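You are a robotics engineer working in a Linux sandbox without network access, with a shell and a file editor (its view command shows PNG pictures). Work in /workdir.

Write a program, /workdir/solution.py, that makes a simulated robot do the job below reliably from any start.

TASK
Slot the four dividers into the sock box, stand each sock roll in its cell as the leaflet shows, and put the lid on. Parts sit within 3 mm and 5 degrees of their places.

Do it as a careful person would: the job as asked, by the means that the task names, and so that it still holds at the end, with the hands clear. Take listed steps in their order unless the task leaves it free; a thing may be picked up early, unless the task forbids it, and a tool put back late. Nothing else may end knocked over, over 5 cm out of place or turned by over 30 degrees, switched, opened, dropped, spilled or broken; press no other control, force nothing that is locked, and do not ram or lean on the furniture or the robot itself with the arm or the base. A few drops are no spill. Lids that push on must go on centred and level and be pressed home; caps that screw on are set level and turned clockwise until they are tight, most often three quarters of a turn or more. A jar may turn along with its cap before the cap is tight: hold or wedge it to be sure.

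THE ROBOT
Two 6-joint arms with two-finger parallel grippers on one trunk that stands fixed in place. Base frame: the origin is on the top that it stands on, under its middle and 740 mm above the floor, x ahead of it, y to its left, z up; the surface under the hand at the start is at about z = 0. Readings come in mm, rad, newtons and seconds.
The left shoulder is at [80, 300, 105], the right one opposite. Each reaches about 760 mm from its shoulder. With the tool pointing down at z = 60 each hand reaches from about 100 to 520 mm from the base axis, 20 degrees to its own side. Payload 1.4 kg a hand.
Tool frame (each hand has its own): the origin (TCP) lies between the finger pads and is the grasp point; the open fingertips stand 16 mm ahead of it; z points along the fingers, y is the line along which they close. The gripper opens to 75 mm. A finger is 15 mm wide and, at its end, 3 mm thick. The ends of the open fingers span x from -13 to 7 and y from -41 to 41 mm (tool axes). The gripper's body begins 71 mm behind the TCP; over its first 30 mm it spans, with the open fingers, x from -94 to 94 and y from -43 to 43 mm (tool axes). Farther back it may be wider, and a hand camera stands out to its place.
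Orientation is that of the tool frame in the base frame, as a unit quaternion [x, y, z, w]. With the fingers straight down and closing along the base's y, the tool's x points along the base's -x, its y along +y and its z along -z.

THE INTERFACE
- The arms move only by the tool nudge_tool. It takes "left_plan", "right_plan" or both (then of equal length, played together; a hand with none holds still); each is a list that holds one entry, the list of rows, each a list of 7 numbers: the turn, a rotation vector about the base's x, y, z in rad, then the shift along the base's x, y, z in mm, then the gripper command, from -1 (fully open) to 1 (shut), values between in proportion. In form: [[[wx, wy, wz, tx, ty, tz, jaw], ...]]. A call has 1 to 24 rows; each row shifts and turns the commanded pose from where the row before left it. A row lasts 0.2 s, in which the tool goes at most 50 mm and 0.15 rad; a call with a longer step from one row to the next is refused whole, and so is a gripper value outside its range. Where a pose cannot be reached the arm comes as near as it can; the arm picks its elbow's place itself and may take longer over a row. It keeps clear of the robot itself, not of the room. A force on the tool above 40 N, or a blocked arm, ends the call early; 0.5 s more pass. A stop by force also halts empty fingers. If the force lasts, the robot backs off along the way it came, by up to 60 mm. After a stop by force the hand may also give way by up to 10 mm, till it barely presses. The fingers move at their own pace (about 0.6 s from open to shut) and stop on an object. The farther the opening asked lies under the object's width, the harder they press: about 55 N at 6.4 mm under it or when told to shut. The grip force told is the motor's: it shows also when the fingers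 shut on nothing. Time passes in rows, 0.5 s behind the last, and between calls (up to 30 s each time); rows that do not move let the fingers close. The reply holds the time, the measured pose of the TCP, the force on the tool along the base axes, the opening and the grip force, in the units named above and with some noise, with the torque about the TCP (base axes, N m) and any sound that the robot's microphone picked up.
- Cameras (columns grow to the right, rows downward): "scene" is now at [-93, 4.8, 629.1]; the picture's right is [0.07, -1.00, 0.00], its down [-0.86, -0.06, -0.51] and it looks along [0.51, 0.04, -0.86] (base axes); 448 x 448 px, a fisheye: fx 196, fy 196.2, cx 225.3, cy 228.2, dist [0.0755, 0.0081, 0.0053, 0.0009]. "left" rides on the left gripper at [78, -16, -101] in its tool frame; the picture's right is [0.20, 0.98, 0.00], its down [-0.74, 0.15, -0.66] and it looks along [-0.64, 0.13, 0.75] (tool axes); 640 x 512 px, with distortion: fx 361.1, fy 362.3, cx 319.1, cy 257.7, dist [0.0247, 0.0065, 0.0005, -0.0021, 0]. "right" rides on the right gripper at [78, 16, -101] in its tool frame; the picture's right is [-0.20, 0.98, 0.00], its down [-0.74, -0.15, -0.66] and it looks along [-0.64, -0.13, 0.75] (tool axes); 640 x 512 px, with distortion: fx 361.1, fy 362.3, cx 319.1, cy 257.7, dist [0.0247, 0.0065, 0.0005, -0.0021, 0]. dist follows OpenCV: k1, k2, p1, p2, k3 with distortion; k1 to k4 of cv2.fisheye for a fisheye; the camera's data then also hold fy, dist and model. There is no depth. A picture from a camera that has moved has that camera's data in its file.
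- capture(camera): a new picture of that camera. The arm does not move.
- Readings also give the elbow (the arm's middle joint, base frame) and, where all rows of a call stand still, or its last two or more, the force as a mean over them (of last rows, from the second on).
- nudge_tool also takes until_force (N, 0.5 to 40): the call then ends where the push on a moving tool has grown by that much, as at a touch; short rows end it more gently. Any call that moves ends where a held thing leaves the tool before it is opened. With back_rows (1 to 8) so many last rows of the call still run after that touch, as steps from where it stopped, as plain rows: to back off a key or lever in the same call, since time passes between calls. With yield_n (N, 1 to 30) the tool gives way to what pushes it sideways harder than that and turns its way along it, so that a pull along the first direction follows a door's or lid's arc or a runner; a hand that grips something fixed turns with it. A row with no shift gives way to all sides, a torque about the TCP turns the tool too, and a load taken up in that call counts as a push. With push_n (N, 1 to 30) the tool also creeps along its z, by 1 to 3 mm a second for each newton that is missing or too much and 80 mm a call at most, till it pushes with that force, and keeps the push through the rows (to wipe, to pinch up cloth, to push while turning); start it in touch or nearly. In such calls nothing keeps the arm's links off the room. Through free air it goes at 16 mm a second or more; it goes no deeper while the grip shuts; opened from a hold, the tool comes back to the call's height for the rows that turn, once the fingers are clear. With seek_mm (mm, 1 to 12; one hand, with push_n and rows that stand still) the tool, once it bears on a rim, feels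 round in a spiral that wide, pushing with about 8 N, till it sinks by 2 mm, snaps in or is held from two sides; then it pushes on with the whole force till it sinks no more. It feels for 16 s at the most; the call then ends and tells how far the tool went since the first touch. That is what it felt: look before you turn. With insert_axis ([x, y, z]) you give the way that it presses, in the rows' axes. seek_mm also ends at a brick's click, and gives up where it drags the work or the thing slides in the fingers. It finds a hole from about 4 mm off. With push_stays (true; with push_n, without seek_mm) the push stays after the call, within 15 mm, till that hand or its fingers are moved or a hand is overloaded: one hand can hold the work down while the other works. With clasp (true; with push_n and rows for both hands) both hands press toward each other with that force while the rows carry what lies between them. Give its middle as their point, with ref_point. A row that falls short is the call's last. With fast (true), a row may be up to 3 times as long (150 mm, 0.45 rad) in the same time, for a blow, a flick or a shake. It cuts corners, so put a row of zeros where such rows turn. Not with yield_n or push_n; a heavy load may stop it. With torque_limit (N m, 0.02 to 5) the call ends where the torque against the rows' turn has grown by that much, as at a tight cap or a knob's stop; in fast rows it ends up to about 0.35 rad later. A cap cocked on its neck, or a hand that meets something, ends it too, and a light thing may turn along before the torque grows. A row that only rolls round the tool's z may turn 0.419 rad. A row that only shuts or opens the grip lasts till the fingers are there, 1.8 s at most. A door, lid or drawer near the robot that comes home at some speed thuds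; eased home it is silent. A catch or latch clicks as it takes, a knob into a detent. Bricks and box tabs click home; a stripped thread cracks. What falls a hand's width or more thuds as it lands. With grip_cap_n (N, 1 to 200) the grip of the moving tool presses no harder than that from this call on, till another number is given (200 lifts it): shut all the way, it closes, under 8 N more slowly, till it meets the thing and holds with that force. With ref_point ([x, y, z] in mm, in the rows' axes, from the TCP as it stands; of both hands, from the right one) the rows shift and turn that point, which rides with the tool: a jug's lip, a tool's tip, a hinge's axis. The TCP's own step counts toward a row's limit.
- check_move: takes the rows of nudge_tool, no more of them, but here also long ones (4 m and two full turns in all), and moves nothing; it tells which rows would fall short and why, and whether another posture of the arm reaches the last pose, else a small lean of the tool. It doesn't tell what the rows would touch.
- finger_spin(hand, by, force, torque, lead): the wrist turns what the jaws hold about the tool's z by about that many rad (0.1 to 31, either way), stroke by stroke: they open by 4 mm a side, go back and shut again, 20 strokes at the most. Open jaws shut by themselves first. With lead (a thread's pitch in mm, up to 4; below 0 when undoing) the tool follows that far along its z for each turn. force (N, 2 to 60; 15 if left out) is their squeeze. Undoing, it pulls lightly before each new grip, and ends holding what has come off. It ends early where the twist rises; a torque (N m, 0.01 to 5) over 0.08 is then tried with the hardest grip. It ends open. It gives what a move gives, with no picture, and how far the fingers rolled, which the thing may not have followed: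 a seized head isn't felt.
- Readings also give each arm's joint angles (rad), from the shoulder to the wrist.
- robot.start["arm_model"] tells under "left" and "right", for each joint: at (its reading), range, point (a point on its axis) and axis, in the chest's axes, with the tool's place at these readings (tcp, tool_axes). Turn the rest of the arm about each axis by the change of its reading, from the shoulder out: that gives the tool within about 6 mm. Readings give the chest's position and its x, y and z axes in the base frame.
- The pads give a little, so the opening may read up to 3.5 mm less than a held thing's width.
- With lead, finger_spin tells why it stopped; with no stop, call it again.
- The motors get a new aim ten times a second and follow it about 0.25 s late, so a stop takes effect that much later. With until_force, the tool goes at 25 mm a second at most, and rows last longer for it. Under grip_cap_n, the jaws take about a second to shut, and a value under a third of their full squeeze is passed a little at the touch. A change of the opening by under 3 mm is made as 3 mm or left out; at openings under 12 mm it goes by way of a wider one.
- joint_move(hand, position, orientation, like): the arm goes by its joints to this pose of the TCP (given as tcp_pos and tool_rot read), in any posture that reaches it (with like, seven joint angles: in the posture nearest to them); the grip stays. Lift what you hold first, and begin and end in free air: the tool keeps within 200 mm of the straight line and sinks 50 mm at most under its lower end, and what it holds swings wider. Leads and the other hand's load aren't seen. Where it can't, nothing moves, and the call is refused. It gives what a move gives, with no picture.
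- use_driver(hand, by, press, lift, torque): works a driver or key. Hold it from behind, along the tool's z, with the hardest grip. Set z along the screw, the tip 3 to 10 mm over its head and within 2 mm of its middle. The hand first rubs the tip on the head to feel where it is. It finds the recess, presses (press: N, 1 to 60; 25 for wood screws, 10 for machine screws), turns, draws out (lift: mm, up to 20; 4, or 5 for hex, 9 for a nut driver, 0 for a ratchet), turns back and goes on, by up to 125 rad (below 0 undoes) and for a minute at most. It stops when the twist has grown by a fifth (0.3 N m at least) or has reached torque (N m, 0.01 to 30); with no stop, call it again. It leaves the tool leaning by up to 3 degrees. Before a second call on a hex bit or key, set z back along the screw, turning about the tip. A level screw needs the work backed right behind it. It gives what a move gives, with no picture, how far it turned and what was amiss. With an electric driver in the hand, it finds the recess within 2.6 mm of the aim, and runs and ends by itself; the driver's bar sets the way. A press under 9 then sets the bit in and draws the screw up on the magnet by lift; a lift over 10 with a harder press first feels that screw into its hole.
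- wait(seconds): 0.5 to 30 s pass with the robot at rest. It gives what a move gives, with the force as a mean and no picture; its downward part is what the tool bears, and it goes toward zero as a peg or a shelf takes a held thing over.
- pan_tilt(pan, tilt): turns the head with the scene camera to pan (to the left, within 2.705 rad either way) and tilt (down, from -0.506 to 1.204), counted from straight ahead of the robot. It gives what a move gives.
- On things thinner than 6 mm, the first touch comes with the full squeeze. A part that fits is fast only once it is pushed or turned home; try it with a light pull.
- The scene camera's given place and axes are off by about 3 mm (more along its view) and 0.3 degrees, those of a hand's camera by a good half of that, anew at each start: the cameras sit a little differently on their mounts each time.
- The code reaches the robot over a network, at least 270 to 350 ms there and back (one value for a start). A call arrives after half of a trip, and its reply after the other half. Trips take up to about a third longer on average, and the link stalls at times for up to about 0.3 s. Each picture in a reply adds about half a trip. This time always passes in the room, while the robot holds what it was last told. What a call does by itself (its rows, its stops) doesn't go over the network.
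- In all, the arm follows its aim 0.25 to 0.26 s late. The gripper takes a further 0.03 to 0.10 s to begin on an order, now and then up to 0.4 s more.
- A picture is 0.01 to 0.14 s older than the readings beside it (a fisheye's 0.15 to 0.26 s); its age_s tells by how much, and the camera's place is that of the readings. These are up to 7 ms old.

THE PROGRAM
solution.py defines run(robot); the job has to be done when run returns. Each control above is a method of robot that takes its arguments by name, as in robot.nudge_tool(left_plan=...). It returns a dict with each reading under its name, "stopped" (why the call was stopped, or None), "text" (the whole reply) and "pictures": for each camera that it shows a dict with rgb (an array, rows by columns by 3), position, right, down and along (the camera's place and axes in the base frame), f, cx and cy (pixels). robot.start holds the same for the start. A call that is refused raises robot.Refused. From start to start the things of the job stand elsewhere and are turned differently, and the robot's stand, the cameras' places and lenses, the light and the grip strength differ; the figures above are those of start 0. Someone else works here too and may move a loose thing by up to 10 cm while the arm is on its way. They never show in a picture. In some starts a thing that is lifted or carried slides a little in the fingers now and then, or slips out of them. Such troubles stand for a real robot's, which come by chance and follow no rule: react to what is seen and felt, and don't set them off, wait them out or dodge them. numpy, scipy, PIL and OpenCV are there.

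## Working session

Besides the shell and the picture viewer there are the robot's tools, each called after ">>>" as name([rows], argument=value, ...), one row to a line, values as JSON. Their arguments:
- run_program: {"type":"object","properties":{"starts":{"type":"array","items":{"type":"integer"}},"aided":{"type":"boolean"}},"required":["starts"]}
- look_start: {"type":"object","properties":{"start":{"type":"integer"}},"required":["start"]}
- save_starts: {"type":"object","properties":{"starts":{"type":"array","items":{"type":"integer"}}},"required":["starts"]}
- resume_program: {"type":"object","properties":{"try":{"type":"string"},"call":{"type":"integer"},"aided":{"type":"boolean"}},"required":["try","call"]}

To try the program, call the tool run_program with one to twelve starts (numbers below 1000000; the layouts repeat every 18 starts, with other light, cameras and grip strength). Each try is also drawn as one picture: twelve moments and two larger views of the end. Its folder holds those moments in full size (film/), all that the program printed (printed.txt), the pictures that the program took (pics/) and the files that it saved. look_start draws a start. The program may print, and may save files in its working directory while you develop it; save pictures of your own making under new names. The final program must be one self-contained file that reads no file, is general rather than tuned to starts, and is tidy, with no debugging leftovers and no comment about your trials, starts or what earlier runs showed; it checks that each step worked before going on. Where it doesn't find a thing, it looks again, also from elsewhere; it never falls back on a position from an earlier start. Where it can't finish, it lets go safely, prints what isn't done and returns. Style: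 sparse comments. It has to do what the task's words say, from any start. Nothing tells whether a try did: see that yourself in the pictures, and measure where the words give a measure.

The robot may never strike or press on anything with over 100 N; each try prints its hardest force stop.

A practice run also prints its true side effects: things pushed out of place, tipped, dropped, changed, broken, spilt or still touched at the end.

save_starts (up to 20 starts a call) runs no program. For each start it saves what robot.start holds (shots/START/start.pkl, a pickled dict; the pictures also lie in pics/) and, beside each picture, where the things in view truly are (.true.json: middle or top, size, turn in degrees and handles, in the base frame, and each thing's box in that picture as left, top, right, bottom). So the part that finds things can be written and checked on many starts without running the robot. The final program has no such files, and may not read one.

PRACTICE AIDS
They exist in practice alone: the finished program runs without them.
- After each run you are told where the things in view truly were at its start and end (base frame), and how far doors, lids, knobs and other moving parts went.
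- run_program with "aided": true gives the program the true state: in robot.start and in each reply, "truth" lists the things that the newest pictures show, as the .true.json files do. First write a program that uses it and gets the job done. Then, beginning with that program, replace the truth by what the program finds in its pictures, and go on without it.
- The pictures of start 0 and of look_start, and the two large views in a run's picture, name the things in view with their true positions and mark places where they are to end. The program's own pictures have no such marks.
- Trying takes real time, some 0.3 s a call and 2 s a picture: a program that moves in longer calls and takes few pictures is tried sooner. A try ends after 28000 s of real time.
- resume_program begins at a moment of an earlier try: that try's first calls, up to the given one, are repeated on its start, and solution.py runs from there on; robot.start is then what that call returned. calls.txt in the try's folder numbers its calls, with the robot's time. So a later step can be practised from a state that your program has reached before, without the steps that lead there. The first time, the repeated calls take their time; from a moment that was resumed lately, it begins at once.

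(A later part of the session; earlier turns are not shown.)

View /tmp/m.png

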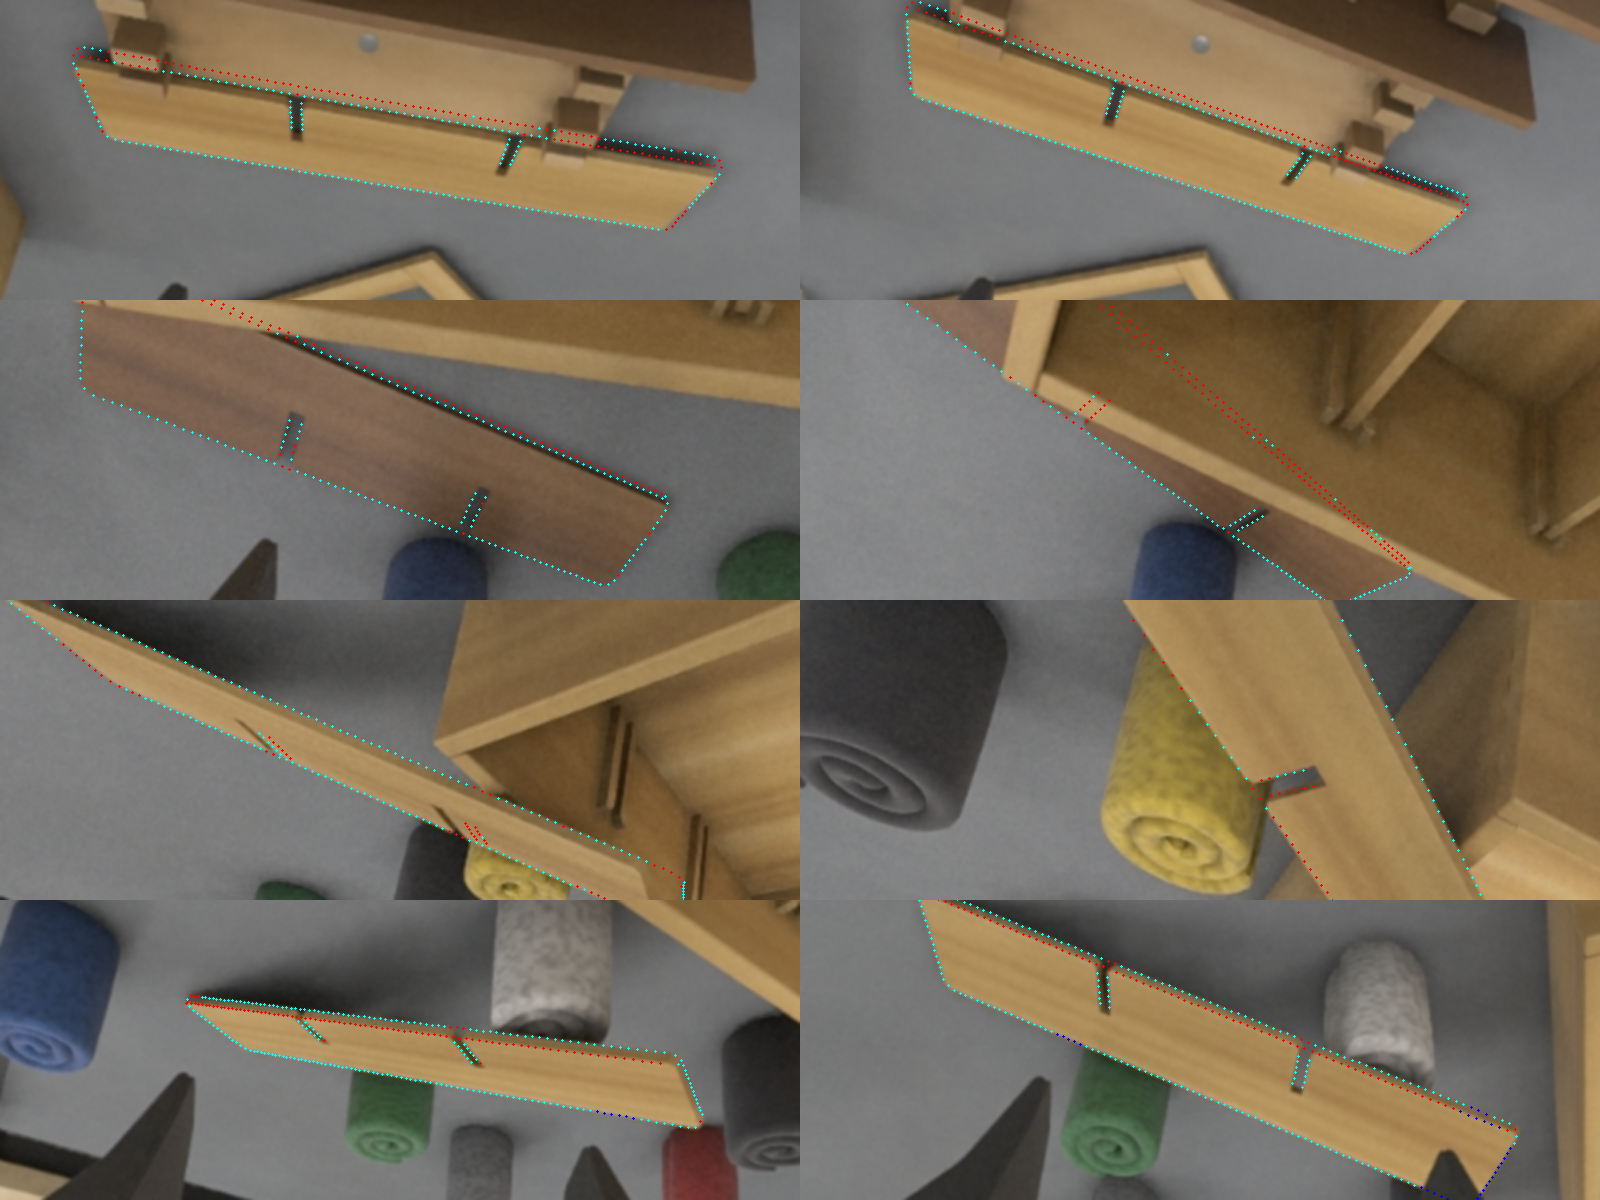

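```bash
cd /workdir; ls src dev old; wc -l src/*.py; diff old/src_044/d_find.py src/d_find.py
```

```text
dev:
basic.py
boxviews.pkl
cal.pkl
cam.py
dbg.py
ed.py
env.py
ex1.py
ex2.py
ex3.py
ex4.py
ex5.py
fake.py
fakeall.sh
fakes
fit.py
kin.py
lib.py
load.py
mkprobe.py
mkprobe2.py
mont.py
off.py
opt.txt
p5.py
p6.py
patches.pkl
plot.py
poses.pkl
probe_in.pkl
r1.py
r_probe.py
reach.py
rec.py
replay.py
spiral.npy
t1.py
t10.py
t100.py
t101.py
t102.py
t11.py
t12.py
t13.py
t14.py
t14b.py
t14c.py
t15.py
t16.py
t17.py
t18.py
t18r.py
t19.py
t2.py
t20.py
t21.py
t22.py
t23.py
t24.py
t25.py
t26.py
t27.py
t3.py
t30.py
t31.py
t32.py
t33.py
t34.py
t35.py
t36.py
t37.py
t38.py
t39.py
t4.py
t40.py
t41.py
t42.py
t5.py
t50.py
t51.py
t52.py
t53.py
t54.py
t55.py
t56.py
t57.py
t6.py
t60.py
t61.py
t62.py
t63.py
t64.py
t65.py
t66.py
t67.py
t68.py
t7.py
t70.py
t71.py
t72.py
t73.py
t74.py
t75.py
t76.py
t77.py
t78.py
t79.py
t8.py
t80.py
t81.py
t82.py
t83.py
t9.py
t90.py
t91.py
t92.py
t93.py
t94.py
t95.py
t96.py
t97.py
t98.py
t99.py
x1.py
x2.py
x3.py
zoom.py

old:
solution_028.py
src_020
src_022
src_025
src_028
src_036
src_037
src_042
src_044

src:
a_geom.py
b_arm.py
c_view.py
d_find.py
e_things.py
f_job.py
z_run.py
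  167 src/a_geom.py
  333 src/b_arm.py
  153 src/c_view.py
  274 src/d_find.py
   72 src/e_things.py
  630 src/f_job.py
   16 src/z_run.py
 1645 total
184a185
>     notches = grid([-1, 1], [0], [1]) * ([PITCH[1] / 2, 0, TALL / 2 + 3] if kind == 'long' else [PITCH[0] / 2, 0, 3])
198a200,201
>         if held and abs(eye[1]) > 60:
>             E += [edge(p + X * s, p + X * s + Z * 18, X * np.sign(s), ANY, 3) for p in notches + Y * y * np.sign(eye[1]) for s in (2.2, -2.2)]
201a205,220
> 
> 
> def laid(side):
>     """The frame of a divider that lies on a face, from the frame of its middle."""
>     return frame(R=rot(X * side * np.pi / 2)) @ frame(-Z * TALL / 2)
> 
> 
> def lying(view, kind, near):
>     """Likely frames of a divider that lies near a point: on the table, on other dividers or on the box."""
>     slope = np.linalg.norm([cv2.Sobel(view.tone, -1, dx, 1 - dx) for dx in (0, 1)], axis=0).sum(-1)
>     image = cv2.GaussianBlur(cv2.dilate(np.clip(slope - 0.3, 0, 1), np.ones((5, 5))), (0, 0), 1.5) - 0.5 * view.wood
>     half, yaws, found = np.array([LENGTH[kind], TALL]) / 2, np.arange(-90, 90, 3) * DEG, []
>     for z in (6, 56, 82):
>         score = match(view, image, outline(half, z, 6), outline(half - 12, z), yaws, 0) - np.linalg.norm(MAP - near[:2], axis=2) / 1500
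>         found += [(*best_match(score[k:k + 2], yaws[k:]), z) for k in range(0, len(yaws), 2)]
>     return [shifted(T, Z * z) @ laid(side) for T, _, z in sorted(found, key=lambda f: -f[1])[:12] for side in (1, -1)]
```

```bash
cd /workdir; cat src/a_geom.py src/b_arm.py
```

```text
"""Assembles the sock organiser: dividers, sock rolls, lid. Lengths are in mm, angles in rad."""
from contextlib import suppress

import cv2
import numpy as np
from scipy.ndimage import map_coordinates, maximum_filter, uniform_filter1d
from scipy.optimize import linear_sum_assignment
from scipy.signal import fftconvolve
from scipy.spatial.transform import Rotation as Rot

DEG = np.pi / 180
X, Y, Z = np.eye(3)
DOWN = np.diag([-1.0, 1.0, -1.0])

# The product's measures. The box's x runs from its label to its back, a divider's x along it.
BOX, WALL, RIM, FLOOR = np.array([116.0, 137.0]), 7.0, 80.0, 6.0
PITCH = np.array([74.0, 88.0])
LENGTH, THICK, TALL, CHAMFER = {'long': 258.0, 'short': 216.0}, {'long': 4.0, 'short': 3.5}, 48.0, 3.0
ROLL_R, ROLL_H, SPIRAL = 24.0, 64.0, 8.4
LID_BAR, LID_TOP, LID_PLUG, KNOB_R, KNOB_TOP = 19.0, 11.0, 5.0, 14.0, 35.0
SHEET, SHEET_LEAN, PANEL = np.array([420.0, 297.0]), 28.5 * DEG, np.array([0, -151.3, 64.5])


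class Trouble(Exception):
    """A step did not work out."""


# ---------------------------------------------------------------- geometry

def unit(v):
    v = np.asarray(v, float)
    return v / (np.linalg.norm(v, axis=-1, keepdims=True) + 1e-12)


def rot(v):
    return Rot.from_rotvec(v).as_matrix()


def rotvec(R):
    return Rot.from_matrix(R).as_rotvec()


def frame(p=(0, 0, 0), R=None):
    T = np.eye(4)
    T[:3, 3] = p
    if R is not None:
        T[:3, :3] = R
    return T


def upright(p, yaw=0.0):
    return frame(p, rot(Z * yaw))


def yaw_of(T):
    return np.arctan2(T[1, 0], T[0, 0])


def wrap(a, period=2 * np.pi):
    return (a + period / 2) % period - period / 2


def inv(T):
    return frame(-T[:3, :3].T @ T[:3, 3], T[:3, :3].T)


def apply(T, P):
    return np.asarray(P, float) @ T[:3, :3].T + T[:3, 3]


def shifted(T, d):
    return frame(T[:3, 3] + d, T[:3, :3])


def twist(d):
    return frame(d[3:], rot(d[:3]))


def untwist(T):
    return np.r_[rotvec(T[:3, :3]), T[:3, 3]]


def adjoint(T):
    """Carries a twist from the frame T into the frame in which T is given."""
    A = np.kron(np.eye(2), T[:3, :3])
    A[3:, :3] = np.cross(T[:3, 3], T[:3, :3].T).T
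    return A


def spread(turn, shift):
    """Covariance of a twist, from deviations in degrees and mm."""
    return np.diag(np.r_[np.ones(3) * turn * DEG, np.ones(3) * shift] ** 2)


def tool_at(p, yaw, lean=0.0):
    """Fingers down with the camera looking along yaw; lean tips them that way."""
    return frame(p, rot(Z * yaw) @ rot(-Y * lean) @ DOWN)


def grid(*axes):
    return np.stack(np.meshgrid(*axes, indexing='ij'), -1).reshape(-1, len(axes)).astype(float)


def ring(radius, z, n=16):
    a = np.arange(n) * 2 * np.pi / n
    return np.c_[radius * np.cos(a), radius * np.sin(a), np.full(n, z)]


class Kinematics:
    JOINTS = [0, 1, 3, 4, 5, 6]

    def __init__(self, model, chest):
        self.home = np.array(model['at'])[self.JOINTS]
        self.low, self.high = np.array(model['range'])[self.JOINTS].T
        self.point = np.array(model['point'])[self.JOINTS] + chest
        self.axis = unit(np.array(model['axis'])[self.JOINTS])
        self.tool = frame(model['tcp'] + chest, Rot.from_matrix(np.array(model['tool_axes']).T).as_matrix())
        self.base = self.point[0] * [1, 1, 0]
        self.cross = np.array([np.cross(a, np.eye(3)).T for a in self.axis])

    def chain(self, q):
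        """Tool frames, joint points and joint axes for rows of joint angles."""
        d = np.atleast_2d(q) - self.home
        T = np.tile(np.eye(4), (len(d), 1, 1))
        points, axes = [], []
        for j, K in enumerate(self.cross):
            points.append(T[:, :3, :3] @ self.point[j] + T[:, :3, 3])
            axes.append(T[:, :3, :3] @ self.axis[j])
            step = np.tile(np.eye(4), (len(d), 1, 1))
            step[:, :3, :3] += np.sin(d[:, j, None, None]) * K + (1 - np.cos(d[:, j, None, None])) * (K @ K)
            step[:, :3, 3] = self.point[j] - step[:, :3, :3] @ self.point[j]
            T = T @ step
        return T @ self.tool, np.stack(points, 1), np.stack(axes, 1)

    def pose(self, q):
        return self.chain(q)[0][0]

    def jacobian(self, q):
        """Twist of the tool in its own frame for each joint."""
        T, P, A = (a[0] for a in self.chain(q))
        return np.c_[A @ T[:3, :3], np.cross(A, T[:3, 3] - P) @ T[:3, :3]].T

    def solve(self, goals):
        """Joint angles for each tool frame; NaN where there are none."""
        goals = np.asarray(goals).reshape(-1, 4, 4)
        wrist = goals[:, :3, :3] @ apply(inv(self.tool), self.point[5]) + goals[:, :3, 3] - self.base
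        ahead = self.tool[:3, 3] - self.base
        q = np.tile(self.home, (len(goals), 1))
        q[:, 0] += self.axis[0, 2] * (np.arctan2(wrist[:, 1], wrist[:, 0]) - np.arctan2(ahead[1], ahead[0]))
        T, _, A = self.chain(q)
        q[:, 5] += np.arctan2((np.cross(T[:, :3, 1], goals[:, :3, 1]) * A[:, 5]).sum(1), (T[:, :3, 1] * goals[:, :3, 1]).sum(1))
        for _ in range(25):
            T, P, A = self.chain(q)
            e = np.c_[rotvec(goals[:, :3, :3] @ T[:, :3, :3].transpose(0, 2, 1)), (goals - T)[:, :3, 3] / 200]
            if np.abs(e).max() < 2e-5:
                break
            J = np.concatenate([A, np.cross(A, T[:, None, :3, 3] - P) / 200], 2)
            dq = np.linalg.solve(J @ J.transpose(0, 2, 1) + 1e-3 * np.eye(6), J @ e[..., None])[..., 0]
            q += dq * np.minimum(1, 0.4 / (np.abs(dq).max(1, keepdims=True) + 1e-9))
        q[:, 5] = wrap(q[:, 5])
        q[np.abs(e).max(1) > 1e-3] = np.nan
        return q

    def margin(self, q):
        """Least angle to a joint's end or to the stretched elbow."""
        m = np.minimum(q - self.low - [0, 0, 0.3, 0, 0, 0], self.high - q).min(-1)
        return np.where(np.isnan(m), -9.0, m)


# ---------------------------------------------------------------- arms

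LINK = 45.0


class Solid:
    """A block about the frame T, widened by a radius."""

    def __init__(self, T, half, radius=0.0):
        self.T, self.back, self.half, self.radius = T, inv(T), np.array(half, float), radius

    def hull(self):
        P = grid(*[[-1, 0, 1]] * 3) * self.half
        return apply(self.T, (P[:, None] + ring(self.radius, 0, 8)).reshape(-1, 3))

    def gap(self, P):
        d = np.abs(apply(self.back, P)) - self.half
        a, b, c = np.moveaxis(d, -1, 0)
        flat = np.hypot(np.maximum(a, 0), np.maximum(b, 0)) + np.minimum(np.maximum(a, b), 0) - self.radius
        return np.hypot(np.maximum(flat, 0), np.maximum(c, 0)) + np.minimum(np.maximum(flat, c), 0)


def block(T, half, height, radius=0.0):
    return Solid(T @ frame(Z * height / 2), [*half, height / 2], radius)


def post(p, radius, height):
    return block(frame([p[0], p[1], 0]), [0, 0], height, radius)


MAST = [Solid(frame([-83, 0, 305], rot(-Y * 0.32)), [17, 15, 270]), block(frame(), [36, 36], 70), post([0, 0], 52, 40)]
KEEP_OFF = [Solid(frame([-68, 0, 305], rot(-Y * 0.32)), [0, 0, 285], 32), block(frame([-4, 0, 0]), [41, 41], 80), post([-4, 0], 34, 112), post([0, 0], 57, 52)]


def link_points(P):
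    """Points along the links, from the wrist to the shoulder."""
    return np.stack([P[:, 5], P[:, 4]] + [P[:, j] + s * (P[:, j - 1] - P[:, j]) for j in (3, 2) for s in np.arange(5) / 5] + [P[:, 1]], 1)


def hand_hulls(width):
    """Convex parts of the hand that its camera sees, in the tool frame."""
    tip = [[9, 0, 17], [9, 3, 17], [-5, 0, 17], [-5, 3, 17]]
    knee = [[9, 0, -13], [9, 8, -13], [-26, 0, -10], [-26, 8, -13]]
    root = [[10, 28, -52], [10, 28, -72], [10, 0, -72], [-62, 0, -62], [-62, 28, -62]]
    parts = [(np.array(P) + [0, width / 2, 0]) * [1, s, 1] for s in (1, -1) for P in (tip + knee, knee + root)]
    return parts + [grid([-60, 10], np.array([-38, 28]) + width / 2, [-63, -75]), grid([-90, 8], [-46, 46], [-70, -85])]


def hand_balls(width, side):
    """Rows of x, y, z and radius that fill the hand, in the tool frame."""
    finger = np.array([[6.5, 1.5, 14.5, 1.5], [-2.5, 1.5, 14.5, 1.5], [5.5, 2.5, 2, 2.5], [-11, 2.5, 2, 2.5], [4, 3.8, -12, 3.8],
                       [-9, 3.8, -12, 3.8], [-22, 3.8, -12, 3.8], [1, 7, -26, 7], [-15, 7, -26, 7], [-30, 7, -28, 7],
                       [-2, 12, -45, 12], [-22, 12, -45, 12], [-42, 12, -48, 12], [-4, 14, -62, 14], [-48, 14, -62, 14]])
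    finger[:, 1] += width / 2
    body = np.r_[np.c_[grid([-78, -52, -26, 0], [-30, 0, 30], [-86]), np.full(12, 17)], np.c_[grid([-90], [-40, 40], [-76, -96]), np.full(4, 6)]]
    return np.r_[finger, finger * [1, -1, 1, 1], body, [[78, -16 * side, -101, 22], [45, -10 * side, -112, 16]]]


class Arm:
    # How far off may be: the joints' zeros, the tool's frame, the arm's foot, and each joint by its play.
    ERRORS = np.r_[np.array([0.5, 0.2, 0.5, 2, 2, 2, 0.3, 0.3, 0.3]) * DEG, 2, 2, 2, np.array([0.3, 1, 0.1]) * DEG, 7, 7, 2,
                   np.array([0.13, 0.13, 0.08, 0.16, 0.2, 0.1]) * DEG]
    SAG = 0.0019 * DEG  # of the shoulder, for each mm that the wrist stands out

    def __init__(self, robot, name, chest):
        self.robot, self.name, self.side = robot, name, 1 if name == 'left' else -1
        self.kin = Kinematics(robot.start['arm_model'][name], chest)
        self.read(robot.start)
        self.aim, self.sent, self.opening, self.adrift, self.calibrated = self.q, self.kin.pose(self.q), 75.0, False, False
        self.held, self.hold = None, None  # the thing in the fingers, and its frame in the tool's
        self.stand = [post(self.kin.base, 61, 120), block(frame(self.kin.base - Y * 50 * self.side), [45, 61], 48)]
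        self.barred = []  # joint angles that the robot would not go to
        self.lag = np.array([[-2, -2, -4, -6, -7, -9], [2, 4, 2, 8, 7, 9]]) / 1000
        self.mount = inv(self.told) @ View(robot.start['pictures'][name]).T
        self.bias, self.doubt, self.seen_at = np.zeros(24), np.diag(self.ERRORS ** 2), self.q
        self.raised = self.kin.solve([tool_at(self.kin.base + [r, 0, z], 0, lean * DEG) for r, z, lean in
                                      ((270, 195, 15), (350, 215, 28), (200, 190, 10), (300, 260, 40), (430, 230, 40))])

    def read(self, reply):
        """Takes the readings; the tool's pose is told more finely than the joints."""
        name = self.name
        q = np.array(reply[name + '_joint angles'])[Kinematics.JOINTS]
        self.told = frame(reply[name + '_tcp_pos'], Rot.from_quat(reply[name + '_tool_rot']).as_matrix())
        weight = np.array([1000, 1000, 1000, 8, 8, 8])
        J = self.kin.jacobian(q) * weight[:, None]
        self.q = q + np.linalg.solve(J.T @ J + 800 ** 2 * np.eye(6), J.T @ (weight * untwist(inv(self.kin.pose(q)) @ self.told)))
        self.reply, self.width, self.force = reply, reply[name + '_width'], np.array(reply[name + '_wrist_force'])

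    def offset(self, q):
        wrist = self.kin.chain(np.nan_to_num(q))[1][:, 5] - self.kin.base
        return self.bias[:6] + self.bias[18:] + np.outer(self.SAG * np.hypot(wrist[:, 0], wrist[:, 1]), np.eye(6)[1])

    def foot(self):
        return frame(self.kin.base) @ twist(self.bias[12:18]) @ frame(-self.kin.base)

    def chain(self, q):
        """True tool frames and joint points, as far as the camera has shown them."""
        T, P, _ = self.kin.chain(q + self.offset(q))
        return self.foot() @ T @ twist(self.bias[6:12]), apply(self.foot(), P)

    def pose(self, q=None):
        return self.chain(self.q if q is None else q)[0][0]

    def solve(self, goals):
        q = self.kin.solve(inv(self.foot()) @ np.asarray(goals) @ inv(twist(self.bias[6:12])))
        return q - self.offset(q - self.offset(q))

    def effect(self):
        """Twist of the camera for each error."""
        J = self.kin.jacobian(self.q)
        return adjoint(inv(self.mount)) @ np.c_[J, np.eye(6), adjoint(inv(self.pose()) @ frame(self.kin.base)), J]

    def camera(self):
        """The camera's frame and its covariance; the joints' play is known only near where it was last seen."""
        keep = np.r_[np.ones(18), np.full(6, np.exp(-np.linalg.norm(self.q - self.seen_at) / 0.5 - 0.05))]
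        self.bias, self.seen_at = self.bias * keep, self.q
        self.doubt = self.doubt * np.outer(keep, keep) + np.diag((1 - keep ** 2) * self.ERRORS ** 2)
        return self.pose() @ self.mount, self.effect() @ self.doubt @ self.effect().T

    def learn(self, error, C):
        """Takes in by what twist the camera was seen to be off."""
        H = self.effect()
        gain = self.doubt @ H.T @ np.linalg.inv(H @ self.doubt @ H.T + C)
        self.bias = self.bias + gain @ error
        self.doubt = self.doubt - gain @ H @ self.doubt

    def forget(self, T, C):
        """Allows for the frame T, which the arm goes by, to be off by the covariance C."""
        A = adjoint(shifted(T, -self.kin.base))
        self.doubt[12:18, 12:18] += A @ C @ A.T
        self.calibrated = False

    def centre(self, y):
        """Moves the tool's frame sideways to where the pads were seen to meet."""
        self.bias[10] += y
        self.mount, self.hold = shifted(self.mount, -Y * y), shifted(self.hold, -Y * y)

    def gaps(self, q, solids, width=None):
        """For rows of joint angles: the least gap of arm and load to the robot or the solids, and the height of hand and load."""
        def parts(T, P):
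            return np.einsum('nij,kj->nki', T[:, :3, :3], balls[:, :3]) + T[:, None, :3, 3], link_points(P)

        def least(solids, hand, links, pad=0.0):
            points, radii = np.concatenate([hand, links], 1), np.r_[balls[:, 3] + pad, np.full(links.shape[1], LINK)]
            return [(solid.gap(points) - radii).min(1) for solid in solids]

        q, balls = np.nan_to_num(q), hand_balls(self.opening if width is None else width, self.side)
        if self.held:
            balls = np.r_[balls, np.c_[apply(self.hold, self.held.balls[:, :3]), self.held.balls[:, 3]]]
        hand, links = parts(*self.kin.chain(q)[:2])  # the robot keeps clear of itself by its readings
        own = np.linalg.norm(hand[:, :, None] - links[:, None, -6:], axis=3).min(2) - LINK - 3
        gaps = [(own - balls[:, 3]).min(1)] + least(self.stand, hand, links[:, :0]) + least(KEEP_OFF, hand, links)
        gaps += [150 * (np.linalg.norm(q - at, axis=1) - 0.15) for at in self.barred]
        hand, links = parts(*self.chain(q))
        gaps += [links[..., 2].min(1) - LINK] + least(solids, hand, links[:, :-1], 0.1 * np.maximum(-40 - balls[:, 2], 0))
        return np.c_[np.min(gaps, 0), (hand[..., 2] - balls[:, 3]).min(1)]

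    def body(self):
        """The arm as solids."""
        T, P = self.chain(self.q)
        links = [Solid(frame(p), [0, 0, LINK], LINK) for p in link_points(P)[0]]
        return links + self.stand + [Solid(T[0] @ frame([0, 0, -55]), [100, 60, 75])]

    def send(self, aims):
        """Plays a row for each of the aimed joint angles. The robot rounds rows, so what is cut off goes into the next."""
        rows = []
        for T in self.kin.chain(aims)[0]:
            turn, shift = rotvec(T[:3, :3] @ self.sent[:3, :3].T).round(4), (T - self.sent)[:3, 3].round(1)
            self.sent = frame(self.sent[:3, 3] + shift, rot(turn) @ self.sent[:3, :3])
            rows.append([*turn.tolist(), *shift.tolist(), float(1 - self.opening / 37.5)])
        self.aim = aims[-1]
        for i in range(0, len(rows), 24):
            self.read(self.robot.nudge_tool(**{self.name + '_plan': [rows[i:i + 24]]}))
            if short := 'out of reach' in self.reply['text']:
                self.barred.append(aims[min(np.linalg.norm(aims - self.q, axis=1).argmin() + 1, len(aims) - 1)])
            if self.reply['stopped'] or short:
                self.aim, self.sent, self.adrift = self.q, self.kin.pose(self.q), True
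                raise Trouble(f"{self.name} arm stopped: {self.reply['stopped'] or 'out of reach'}")
            if self.dropped():
                raise Trouble(f'the {self.held} has left the fingers')

    def dropped(self):
        return self.held and self.width < self.held.width / 2 - 0.5

    def steps(self, a, b, pace):
        """Joint angles from a to b, so close that the tool goes about pace mm from one to the next."""
        T = self.kin.chain(np.linspace(a, b, 9))[0]
        way = np.linalg.norm(np.diff(T[:, :3, 3], axis=0), axis=1).max()
        turn = np.linalg.norm(rotvec(T[1:, :3, :3] @ T[:-1, :3, :3].transpose(0, 2, 1)), axis=1).max()
        return np.linspace(a, b, 1 + max(1, int(np.ceil(8 * max(way, 310 * turn) / pace))))[1:]

    def follow(self, path, pace=40.0, learn=0.2):
        """Follows joint angles, aiming past each by what friction holds the joint back."""
        aims, at, way = [self.aim], self.q, np.zeros(6)
        for q in path:
            go = np.abs(q - at) > 0.0007
            way = np.where(go, np.sign(q - at), way)
            aims += list(self.steps(aims[-1], np.where(go, q - np.where(way > 0, *self.lag), aims[-1]), pace))
            at = np.where(go, q, at)
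        ease = [aims[-1] + (aims[-2] - aims[-1]) * s for s in (0.4, 0.1, 0, 0)]
        self.send(aims[1:-1] + ease)
        miss = np.clip(self.q - self.aim - np.where(way > 0, *self.lag), -0.006, 0.006) * (way != 0)
        self.lag += learn * miss * np.array([np.where(way > 0, 1, 0.3), np.where(way > 0, 0.3, 1)])

    def glide(self, goal, pace=15.0, learn=0.2):
        """Goes straight to a pose."""
        T = self.pose()
        d = untwist(inv(T) @ goal)
        n = int(max(np.linalg.norm(d[3:]), 310 * np.linalg.norm(d[:3])) / pace * 1.1) + 1
        path = self.solve([T @ twist(d * (k + 1) / n) for k in range(n)])
        if self.kin.margin(path).min() < -0.01:
            raise Trouble(f'{self.name} arm cannot reach')
        self.follow(path, min(2 * pace + 6, 42), learn)

    def sink(self, goal, heights, give, learn=0.0):
        """Goes down to a pose by steps, till something holds it back by more than give; returns the height that is left."""
        left = heights[0]
        for height in heights:
            height = max(height, left - give - 1.5)
            self.glide(shifted(goal, Z * height), 3, learn)
            left = (self.pose() - goal)[2, 3]
            if left > height + give or self.force[2] > 25:
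                break
        return left

    def settle(self, goal, point=(0, 0, 0), near=0.7, turn=0.006, tries=5):
        """Creeps to a pose; the big joints make up, at the point, for steps that are too fine for the wrist."""
        for _ in range(tries):
            e = untwist(inv(self.pose()) @ goal)
            off = e[3:] + np.cross(e[:3], point)
            if np.linalg.norm(off) < near and np.linalg.norm(e[:3]) < turn:
                break
            J = self.kin.jacobian(self.q)
            dq = np.linalg.solve(J, e)
            dq[3:] *= np.abs(dq[3:]) > 0.6 * turn
            J = J[3:] + np.cross(J[:3].T, point).T
            dq[:3] = np.linalg.solve(J[:, :3], off - J[:, 3:] @ dq[3:])
            self.follow([self.q + np.clip(dq, -0.1, 0.1)], 8, 0.4)

    def way_up(self, T, height, back=0.0):
        """Joint angles that rise from a pose; they tip the tool and draw it in no more than the reach asks for."""
        radial = (T[:3, 3] - self.kin.base) * [1, 1, 0]
        out, behind, draw = unit(radial), unit(np.cross(Z, T[:3, 1])), np.clip(0.75 * (np.linalg.norm(radial) - 250), -75, 150)
        for tip in sorted(np.arange(-21, 31, 3) * DEG, key=abs):
            q = self.solve([frame(T[:3, 3] + Z * height * s + (behind * back - out * tip * draw) * s ** 2,
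                                  rot(np.cross(out, Z) * tip * s ** 2) @ T[:3, :3]) for s in np.linspace(0, 1, 7)])
            if self.kin.margin(q).min() > 0.02:
                return q
        raise Trouble(f'{self.name} arm cannot reach')

    def rise(self, height=95.0):
        """Goes up till hand and load are that high."""
        missing = height - self.gaps([self.q], [])[0, 1]
        if missing > 3:
            self.follow(self.way_up(self.pose(), missing)[1:], 20)

    def travel(self, goal, solids):
        """Goes to joint angles above the rolls, by way of raised poses or a random search where the straight way is blocked."""
        start, known = self.q, {}
        ends = self.gaps([start, goal], solids) - 2

        def free(a, b, gain=45):
            if (key := (a.tobytes(), b.tobytes(), gain)) not in known:
                q = self.steps(a, b, 10)
                need = np.minimum(*(end + np.outer(np.linalg.norm(q - at, axis=1), [gain, 45]) for end, at in zip(ends, (start, goal))))
                known[key] = (self.gaps(q, solids) >= np.minimum(need, [15, 15 + ROLL_H])).all()
            return known[key]

        def vias(raised, *ends):
            return [np.r_[a[0], raised[1:5], b[5]] for a, b in ends]

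        middle, ways = (start + goal) / 2, [[]]
        for q in self.raised:
            ways += [vias(q, (a, a)) for a in (middle, start, goal)]
            ways += [vias(q, (start, start), (goal, goal)), vias(q, (start, start), (start, goal), (goal, goal)),
                     vias(q, (start, start), (goal, start), (goal, goal)), vias(q, (start, start), (start, 0 * q), (goal, 0 * q), (goal, goal))]
            ways += [vias(q, (start, start)) + vias(p, (goal, goal)) for p in self.raised]
        ways = sorted(([start, *way, goal] for way in ways), key=lambda way: np.linalg.norm(np.diff(way, axis=0), axis=1).sum())
        way = next((way[1:] for way in ways if all(free(a, b) for a, b in zip(way, way[1:]))), None)
        self.follow(way or self.search(start, goal, lambda a, b: free(a, b, 8)))
        if self.adrift:
            with suppress(self.robot.Refused):
                self.read(self.robot.joint_move(hand=self.name, position=self.sent[:3, 3].tolist(), like=self.reply[self.name + '_joint angles'],
                                                orientation=Rot.from_matrix(self.sent[:3, :3]).as_quat().tolist()))
                self.adrift = False

    def search(self, start, goal, free):
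        """A way between joint angles: trees of free steps grow from both ends till they meet."""
        def nearest(tree, q):
            return min(tree, key=lambda way: np.linalg.norm(way[-1] - q))

        trees, rng = ([[start]], [[goal]]), np.random.default_rng(0)
        for k in range(3000):
            target = np.clip(rng.normal((start + goal) / 2, np.abs(start - goal) / 2 + 0.4), self.kin.low + [0.1, 0.1, 0.4, 0.1, 0.1, 0.1], self.kin.high - 0.1)
            way = nearest(trees[k % 2], target)
            q = way[-1] + unit(target - way[-1]) * min(0.35, np.linalg.norm(target - way[-1]))
            if self.pose(q)[2, 2] < -0.6 and free(way[-1], q):
                trees[k % 2].append(way + [q])
                other = nearest(trees[1 - k % 2], q)
                if free(q, other[-1]):
                    way, short = (way + [q] + other[::-1])[::-1 if k % 2 else 1], []
                    while len(way) > 1:
                        way = way[next((i for i in range(len(way) - 1, 1, -1) if free(way[0], way[i])), 1):]
                        short.append(way[0])
                    return short
        raise Trouble(f'no free way for the {self.name} arm')

    def grip(self, opening):
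        """The fingers shake the arm toward its aim, so the aim is first brought to where it stands."""
        self.send([self.q - self.lag.mean(0)] * 2)
        self.opening = opening
        self.send([self.aim] * 3)

    def look(self, picture, table):
        view = View(picture, table)
        view.T, view.C = self.camera()
        for P in hand_hulls(self.width):
            view.hide(apply(inv(self.mount), P), 6)
        return view

    def fix(self, view, model, T):
        """Corrects the arm's pose and the view's by a thing that stands at T."""
        A = adjoint(inv(view.T) @ T)
        back = np.linalg.inv(A)
        fit = Fit(view, model, T, back @ view.C @ back.T + spread(0.15, 0.7), 50 if view.C[2, 2] > DEG ** 2 / 4 else 25)
        if fit.hits >= 25 and fit.share > 0.55 and fit.strain < 45:
            C = np.linalg.inv(fit.H + np.linalg.inv(spread(30, 300)))
            self.learn(-A @ C @ fit.pull, A @ (C + spread(0.05, 0.2)) @ A.T)
            view.T, view.C = self.pose() @ self.mount, self.effect() @ self.doubt @ self.effect().T
            fit.good = True
        return fit
```

```bash
cd /workdir; cat src/c_view.py src/e_things.py
```

```text
# ---------------------------------------------------------------- pictures

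class View:
    """A picture with its lens; T is the camera's frame."""

    def __init__(self, picture, table=100.0):
        self.rgb = cv2.GaussianBlur(np.asarray(picture['rgb'], np.float32), (0, 0), 0.6) + 4
        self.size = np.array(self.rgb.shape[1::-1])
        self.f, self.c = np.array([picture['f'], picture.get('fy', picture['f'])]), np.array([picture['cx'], picture['cy']])
        self.k = np.r_[picture.get('dist', []), np.zeros(5)]
        self.fisheye = picture.get('model') == 'fisheye'
        self.T = frame(picture['position'], Rot.from_matrix(np.array([picture[a] for a in ('right', 'down', 'along')]).T).as_matrix())
        self.free = np.ones(self.rgb.shape[:2], np.uint8)
        self.balance(table)

    def balance(self, table):
        """Measures colours against the table's: tone holds the logs of brightness, red to green and blue to green."""
        r, g, b = np.moveaxis(self.rgb / np.float32(table), -1, 0)
        self.light = (r + g + 0.5 * b) / 2.5
        self.channels = np.stack([r - b, self.light, 4 * r - 5.8 * g + 1.8 * b], -1)
        self.tone = np.log(np.stack([np.cbrt(r * g * b), r / g, b / g], -1))
        warm = self.tone[..., 1] - self.tone[..., 2]
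        self.wood = np.clip((warm - 0.25) / 0.25, 0, 1) * (self.tone[..., 1] < 0.75 * warm) * (self.tone[..., 1] > 0.1)

    def pixels(self, P):
        """Pixels of points in the camera's frame."""
        x, y, z = np.moveaxis(P, -1, 0)
        k = self.k
        if self.fisheye:
            r = np.hypot(x, y) + 1e-9
            t = np.minimum(np.arctan2(r, z), 1.5)
            s = t * np.polyval([*k[3::-1], 1], t * t) / r
            return np.stack([x * s, y * s], -1) * self.f + self.c
        z = np.maximum(z, 0.3 * np.hypot(x, y) + 1e-6)
        x, y = x / z, y / z
        r2 = x * x + y * y
        s = np.polyval([k[4], k[1], k[0], 1], np.minimum(r2, 2))
        return np.stack([x * s + 2 * k[2] * x * y + k[3] * (r2 + 2 * x * x), y * s + 2 * k[3] * x * y + k[2] * (r2 + 2 * y * y)], -1) * self.f + self.c

    def project(self, P):
        return self.pixels(apply(inv(self.T), P))

    def at(self, image, uv):
        flat = uv.reshape(-1, uv.shape[-2], 2).astype(np.float32)
        return cv2.remap(image, flat, None, cv2.INTER_LINEAR).reshape(uv.shape[:-1] + image.shape[2:])

    def sample(self, image, P):
        """An image's values at points of the room, and whether these are in sight."""
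        uv = self.project(P)
        return self.at(image, uv), self.at(self.free, uv) > 0

    def hide(self, P, pad=3):
        """Marks the outline of points in the camera's frame as covered."""
        if not self.fisheye:
            a, b = P[P[:, 2] > 5, None], P[P[:, 2] <= 5]
            P = np.r_[a[:, 0], (a + (b - a) * (a[..., 2:] - 5) / (a[..., 2:] - b[:, 2:])).reshape(-1, 3)]
            if not len(P):
                return
            area, P = cv2.intersectConvexConvex(cv2.convexHull(np.float32(P[:, :2] / P[:, 2:])), np.float32([[-1, -1], [1, -1], [1, 1], [-1, 1]]))
            if area <= 0:
                return
            P = np.c_[P[:, 0], np.ones(len(P))]
        hull = cv2.convexHull(self.pixels(P).round().astype(np.int32))
        cv2.fillConvexPoly(self.free, hull, 0)
        cv2.polylines(self.free, [hull], True, 0, 2 * pad + 1)

    def cover(self, solids, pad=1):
        for solid in solids:
            self.hide(apply(inv(self.T), solid.hull()), pad)


WARM, LIGHT, RED, ANY = range(4)  # oak is the warmest thing in sight, walnut the reddest


def edge(a, b, side, channel, step=5.0, weight=1.0):
    """Rows of point, tangent, the side on which the channel is higher, that channel and a weight."""
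    a, b = np.asarray(a, float), np.asarray(b, float)
    n = max(1, round(np.linalg.norm(b - a) / step))
    return np.c_[a + np.outer((np.arange(n) + 0.5) / n, b - a), np.tile([*unit(b - a), *side, channel, weight], (n, 1))]


def sides(half):
    """Outward normal, tangent, distance and half length of a rectangle's sides."""
    return [(s * u, t, a, b) for u, t, (a, b) in ((X, Y, half), (Y, X, half[::-1])) for s in (1, -1)]


def profiles(view, E, T, reach):
    """Contrast across each edge point in sight, and how its pixel moves across the edge with a twist of T."""
    P = apply(T, E[:, :3])
    uv = view.pixels(P)
    keep = (P[:, 2] > 20) & (uv > 3).all(1) & (uv < view.size - 4).all(1)
    E, P, uv = E[keep], P[keep], uv[keep]
    if not len(E):
        return E, uv, np.zeros((0, 2 * reach + 1)), np.zeros(0, bool), np.zeros((0, 6))
    t = unit(view.pixels(P + E[:, 3:6] @ T[:3, :3].T) - uv)
    n = t @ [[0, 1], [-1, 0]]
    n *= np.where(((view.pixels(P + E[:, 6:9] @ T[:3, :3].T) - uv) * n).sum(1) < 0, -1, 1)[:, None]
    across = uv[:, None] + np.arange(-reach - 1, reach + 2)[:, None] * n[:, None]
    value = sum(view.at(view.channels, across + s * t[:, None]) for s in (-2, 0, 2)) / 3
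    g = (value[:, 2:] - value[:, :-2]) / (uniform_filter1d(value[..., 1], 9, axis=1)[:, 1:-1, None] + 0.1)
    g = np.choose(E[:, 9:10].astype(int), [*np.moveaxis(g, 2, 0), np.linalg.norm(g[..., :2], axis=2)])
    free = view.at(view.free, across[:, 1:-1]) > 0
    J = np.stack([((view.pixels(apply(T @ twist(d), E[:, :3])) - uv) * n).sum(1) / d.sum() for d in np.diag([1e-4] * 3 + [0.02] * 3)], 1)
    return E, uv, g * free, free.all(1), J


class Fit:
    """Fits a model's edges, from the frame T with the covariance C; model(eye) lists the edges seen from eye."""

    def __init__(self, view, model, T, C, search=50):
        self.T, self.C, self.hits, self.share, self.score, self.strain, self.good = T, C, 0, 0.0, 0, 0.0, False
        start, prior, d = inv(view.T) @ T, np.linalg.inv(C), np.zeros(6)

        def look(reach):
            T = start @ twist(d)
            return profiles(view, model(inv(T)[:3, 3]), T, reach)

        if search:
            E, _, g, _, J = look(search)
            if len(E) < 8:
                return
            rng, S, strength = np.random.default_rng(0), 1.5 * C, np.tanh(np.maximum(g, 0) / 0.1).astype(np.float32)
            for blur in np.geomspace(max(search / 8, 1.5), 1, 8):
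                soft = cv2.GaussianBlur(strength, (0, 1), blur) * np.sqrt(blur) * E[:, 10:11]
                D = rng.multivariate_normal(d, S, 1200, method='cholesky')
                k = np.clip((D @ J.T).round().astype(int) + search, 0, 2 * search)
                best = D[np.argsort(0.5 * ((D @ prior) * D).sum(1) - soft[np.arange(len(E)), k].sum(1))[:60]]
                d, S = best[:20].mean(0), 1.3 * np.cov(best.T) + 1e-4 * C
        for reach in (2, 2, 2) if view.fisheye else (6, 4, 3, 3, 2):
            E, uv, g, free, J = look(reach + 1)
            if free.sum() < 8:
                return
            k = 1 + np.argmax(g[:, 1:-1] * np.exp(-0.25 * np.linspace(-1, 1, 2 * reach + 1) ** 2), 1)
            a, b, c = (g[np.arange(len(g)), k + i] for i in (-1, 0, 1))
            good = free & (b > 0.025) & (b >= np.maximum(a, c))
            off = k - reach - 1 + np.clip(0.5 * (a - c) / np.minimum(a - 2 * b + c, -1e-6), -0.5, 0.5)
            step = np.zeros(6)
            for _ in range(6):
                w = good * E[:, 10] * np.minimum(b / 0.1, 1) ** 2 / (1 + ((off - J @ step) / (0.3 * reach)) ** 2) ** 2 / 0.8 ** 2
                H = J.T @ (J * w[:, None])
                step = np.linalg.solve(H + prior, J.T @ (w * off) - prior @ d)
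            d = untwist(twist(d) @ twist(step))
        self.edges, self.uv, self.free, self.hit = E, uv, free, good & (np.abs(off - J @ step) < 1)
        self.T, self.C, self.d, self.H = T @ twist(d), np.linalg.inv(H + prior), d, H
        self.pull, self.strain = (H + prior) @ d, d @ prior @ d
        self.hits, self.share, self.score = self.hit.sum(), self.hit.sum() / free.sum(), 2 * self.hit.sum() - free.sum()


def fit_along(view, model, T, C):
    """The best of several fits that begin at T and beside it, along its x."""
    return max((Fit(view, model, T @ frame(X * d), C, 40) for d in (0, -14, 14, -28, 28)), key=lambda fit: fit.score)


# ---------------------------------------------------------------- the parts

PAD = frame([2, 0, -5])  # the tool's frame from the middle of its pads


def border(T, bar, height):
    """The four sides of a frame as big as the box."""
    return [block(T @ frame(u * (a - bar / 2)), np.abs(u * bar / 2 + t * b)[:2], height) for u, t, a, b in sides(BOX)]


class Part:
    """A part at the frame T. Once it is in the box, seat is the frame in the box's at which it belongs."""
    lift, symmetry = 90, 2

    def __init__(self, name, T):
        self.name, self.T, self.seat, self.checked, self.fallen = name, T, None, False, None

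    def __str__(self):
        return f'{self.name} {type(self).__name__.lower()}'

    def turned(self, T):
        return [T @ upright([0, 0, 0], 2 * np.pi * k / self.symmetry) for k in range(self.symmetry if self.seat is None else 1)]


class Divider(Part):
    width, opening, leans, slid = 4.0, 15.0, range(0, 31, 5), False
    landings, scatter = [(0, 0), (30, 0), (FLOOR + TALL, 0), (RIM, 0)], spread([0.3, 0.5, 3], [7, 7, 0.5])

    def __init__(self, kind, T):
        super().__init__(kind, T)
        self.half, self.edges = LENGTH[kind] / 2, divider_edges(kind)
        self.balls = np.c_[grid(np.linspace(3 - self.half, self.half - 3, 15), [0], [3, TALL - 3]), np.full(30, 3)]

    def solids(self):
        return [block(self.T, [self.half, self.width / 2], TALL)]

    def astray(self, T, goal):
        """How far off its ends are at T."""
        return np.abs(apply(T - goal, np.outer([-1, 1], X * self.half))).max()

    def grasps(self, lean, final):
        """Costs and frames of the tool. For the final move, the camera has to see the end behind the fingers."""
        ends = (60, 48, 42, 36) if final else self.half + np.array([0, -30, 30])
        return [(abs(end - ends[0]) / 5, upright([0, 0, 0], yaw) @ tool_at([end - self.half, 0, TALL - 14], 0, lean) @ PAD)
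                for yaw in (0, np.pi) for end in ends]


class Roll(Part):
    width, opening, leans, symmetry = 2 * ROLL_R, 62.0, [*range(0, 56, 5), -5, -10], 24
    balls = np.r_[np.c_[ring(ROLL_R - 4, 4, 8), np.full(8, 4)], [[0, 0, ROLL_H / 2, ROLL_R]]]
    tones, score = (), 0.0

    def solids(self):
        return [block(self.T, [0, 0], ROLL_H, ROLL_R)]

    def grasps(self, lean, final):
        return [(cost, tool_at([0, 0, ROLL_H - depth], yaw, lean) @ PAD) for cost, depth in ((0, 15), (20, 6)) for yaw in np.arange(0, 360, 15) * DEG]


class Lid(Part):
    width, opening, leans, lift = 2 * KNOB_R, 54.0, range(0, 46, 5), 30
    balls = np.c_[outline(BOX - 5, 5, 25), np.full(len(outline(BOX - 5, 5, 25)), 6)]
    edges = staticmethod(lid_edges)
    landings, scatter = [(0, 0), (20, 6), (45, 20), (RIM, 0), (RIM, 4)], spread([2, 2, 3], [22, 22, 3])

    def solids(self):
        return [block(self.T, BOX, LID_TOP), block(self.T, [0, 0], KNOB_TOP, KNOB_R)]

    def grasps(self, lean, final):
        return [(0, tool_at([0, 0, KNOB_TOP - 6], yaw, lean) @ PAD) for yaw in np.arange(0, 360, 10) * DEG]
```

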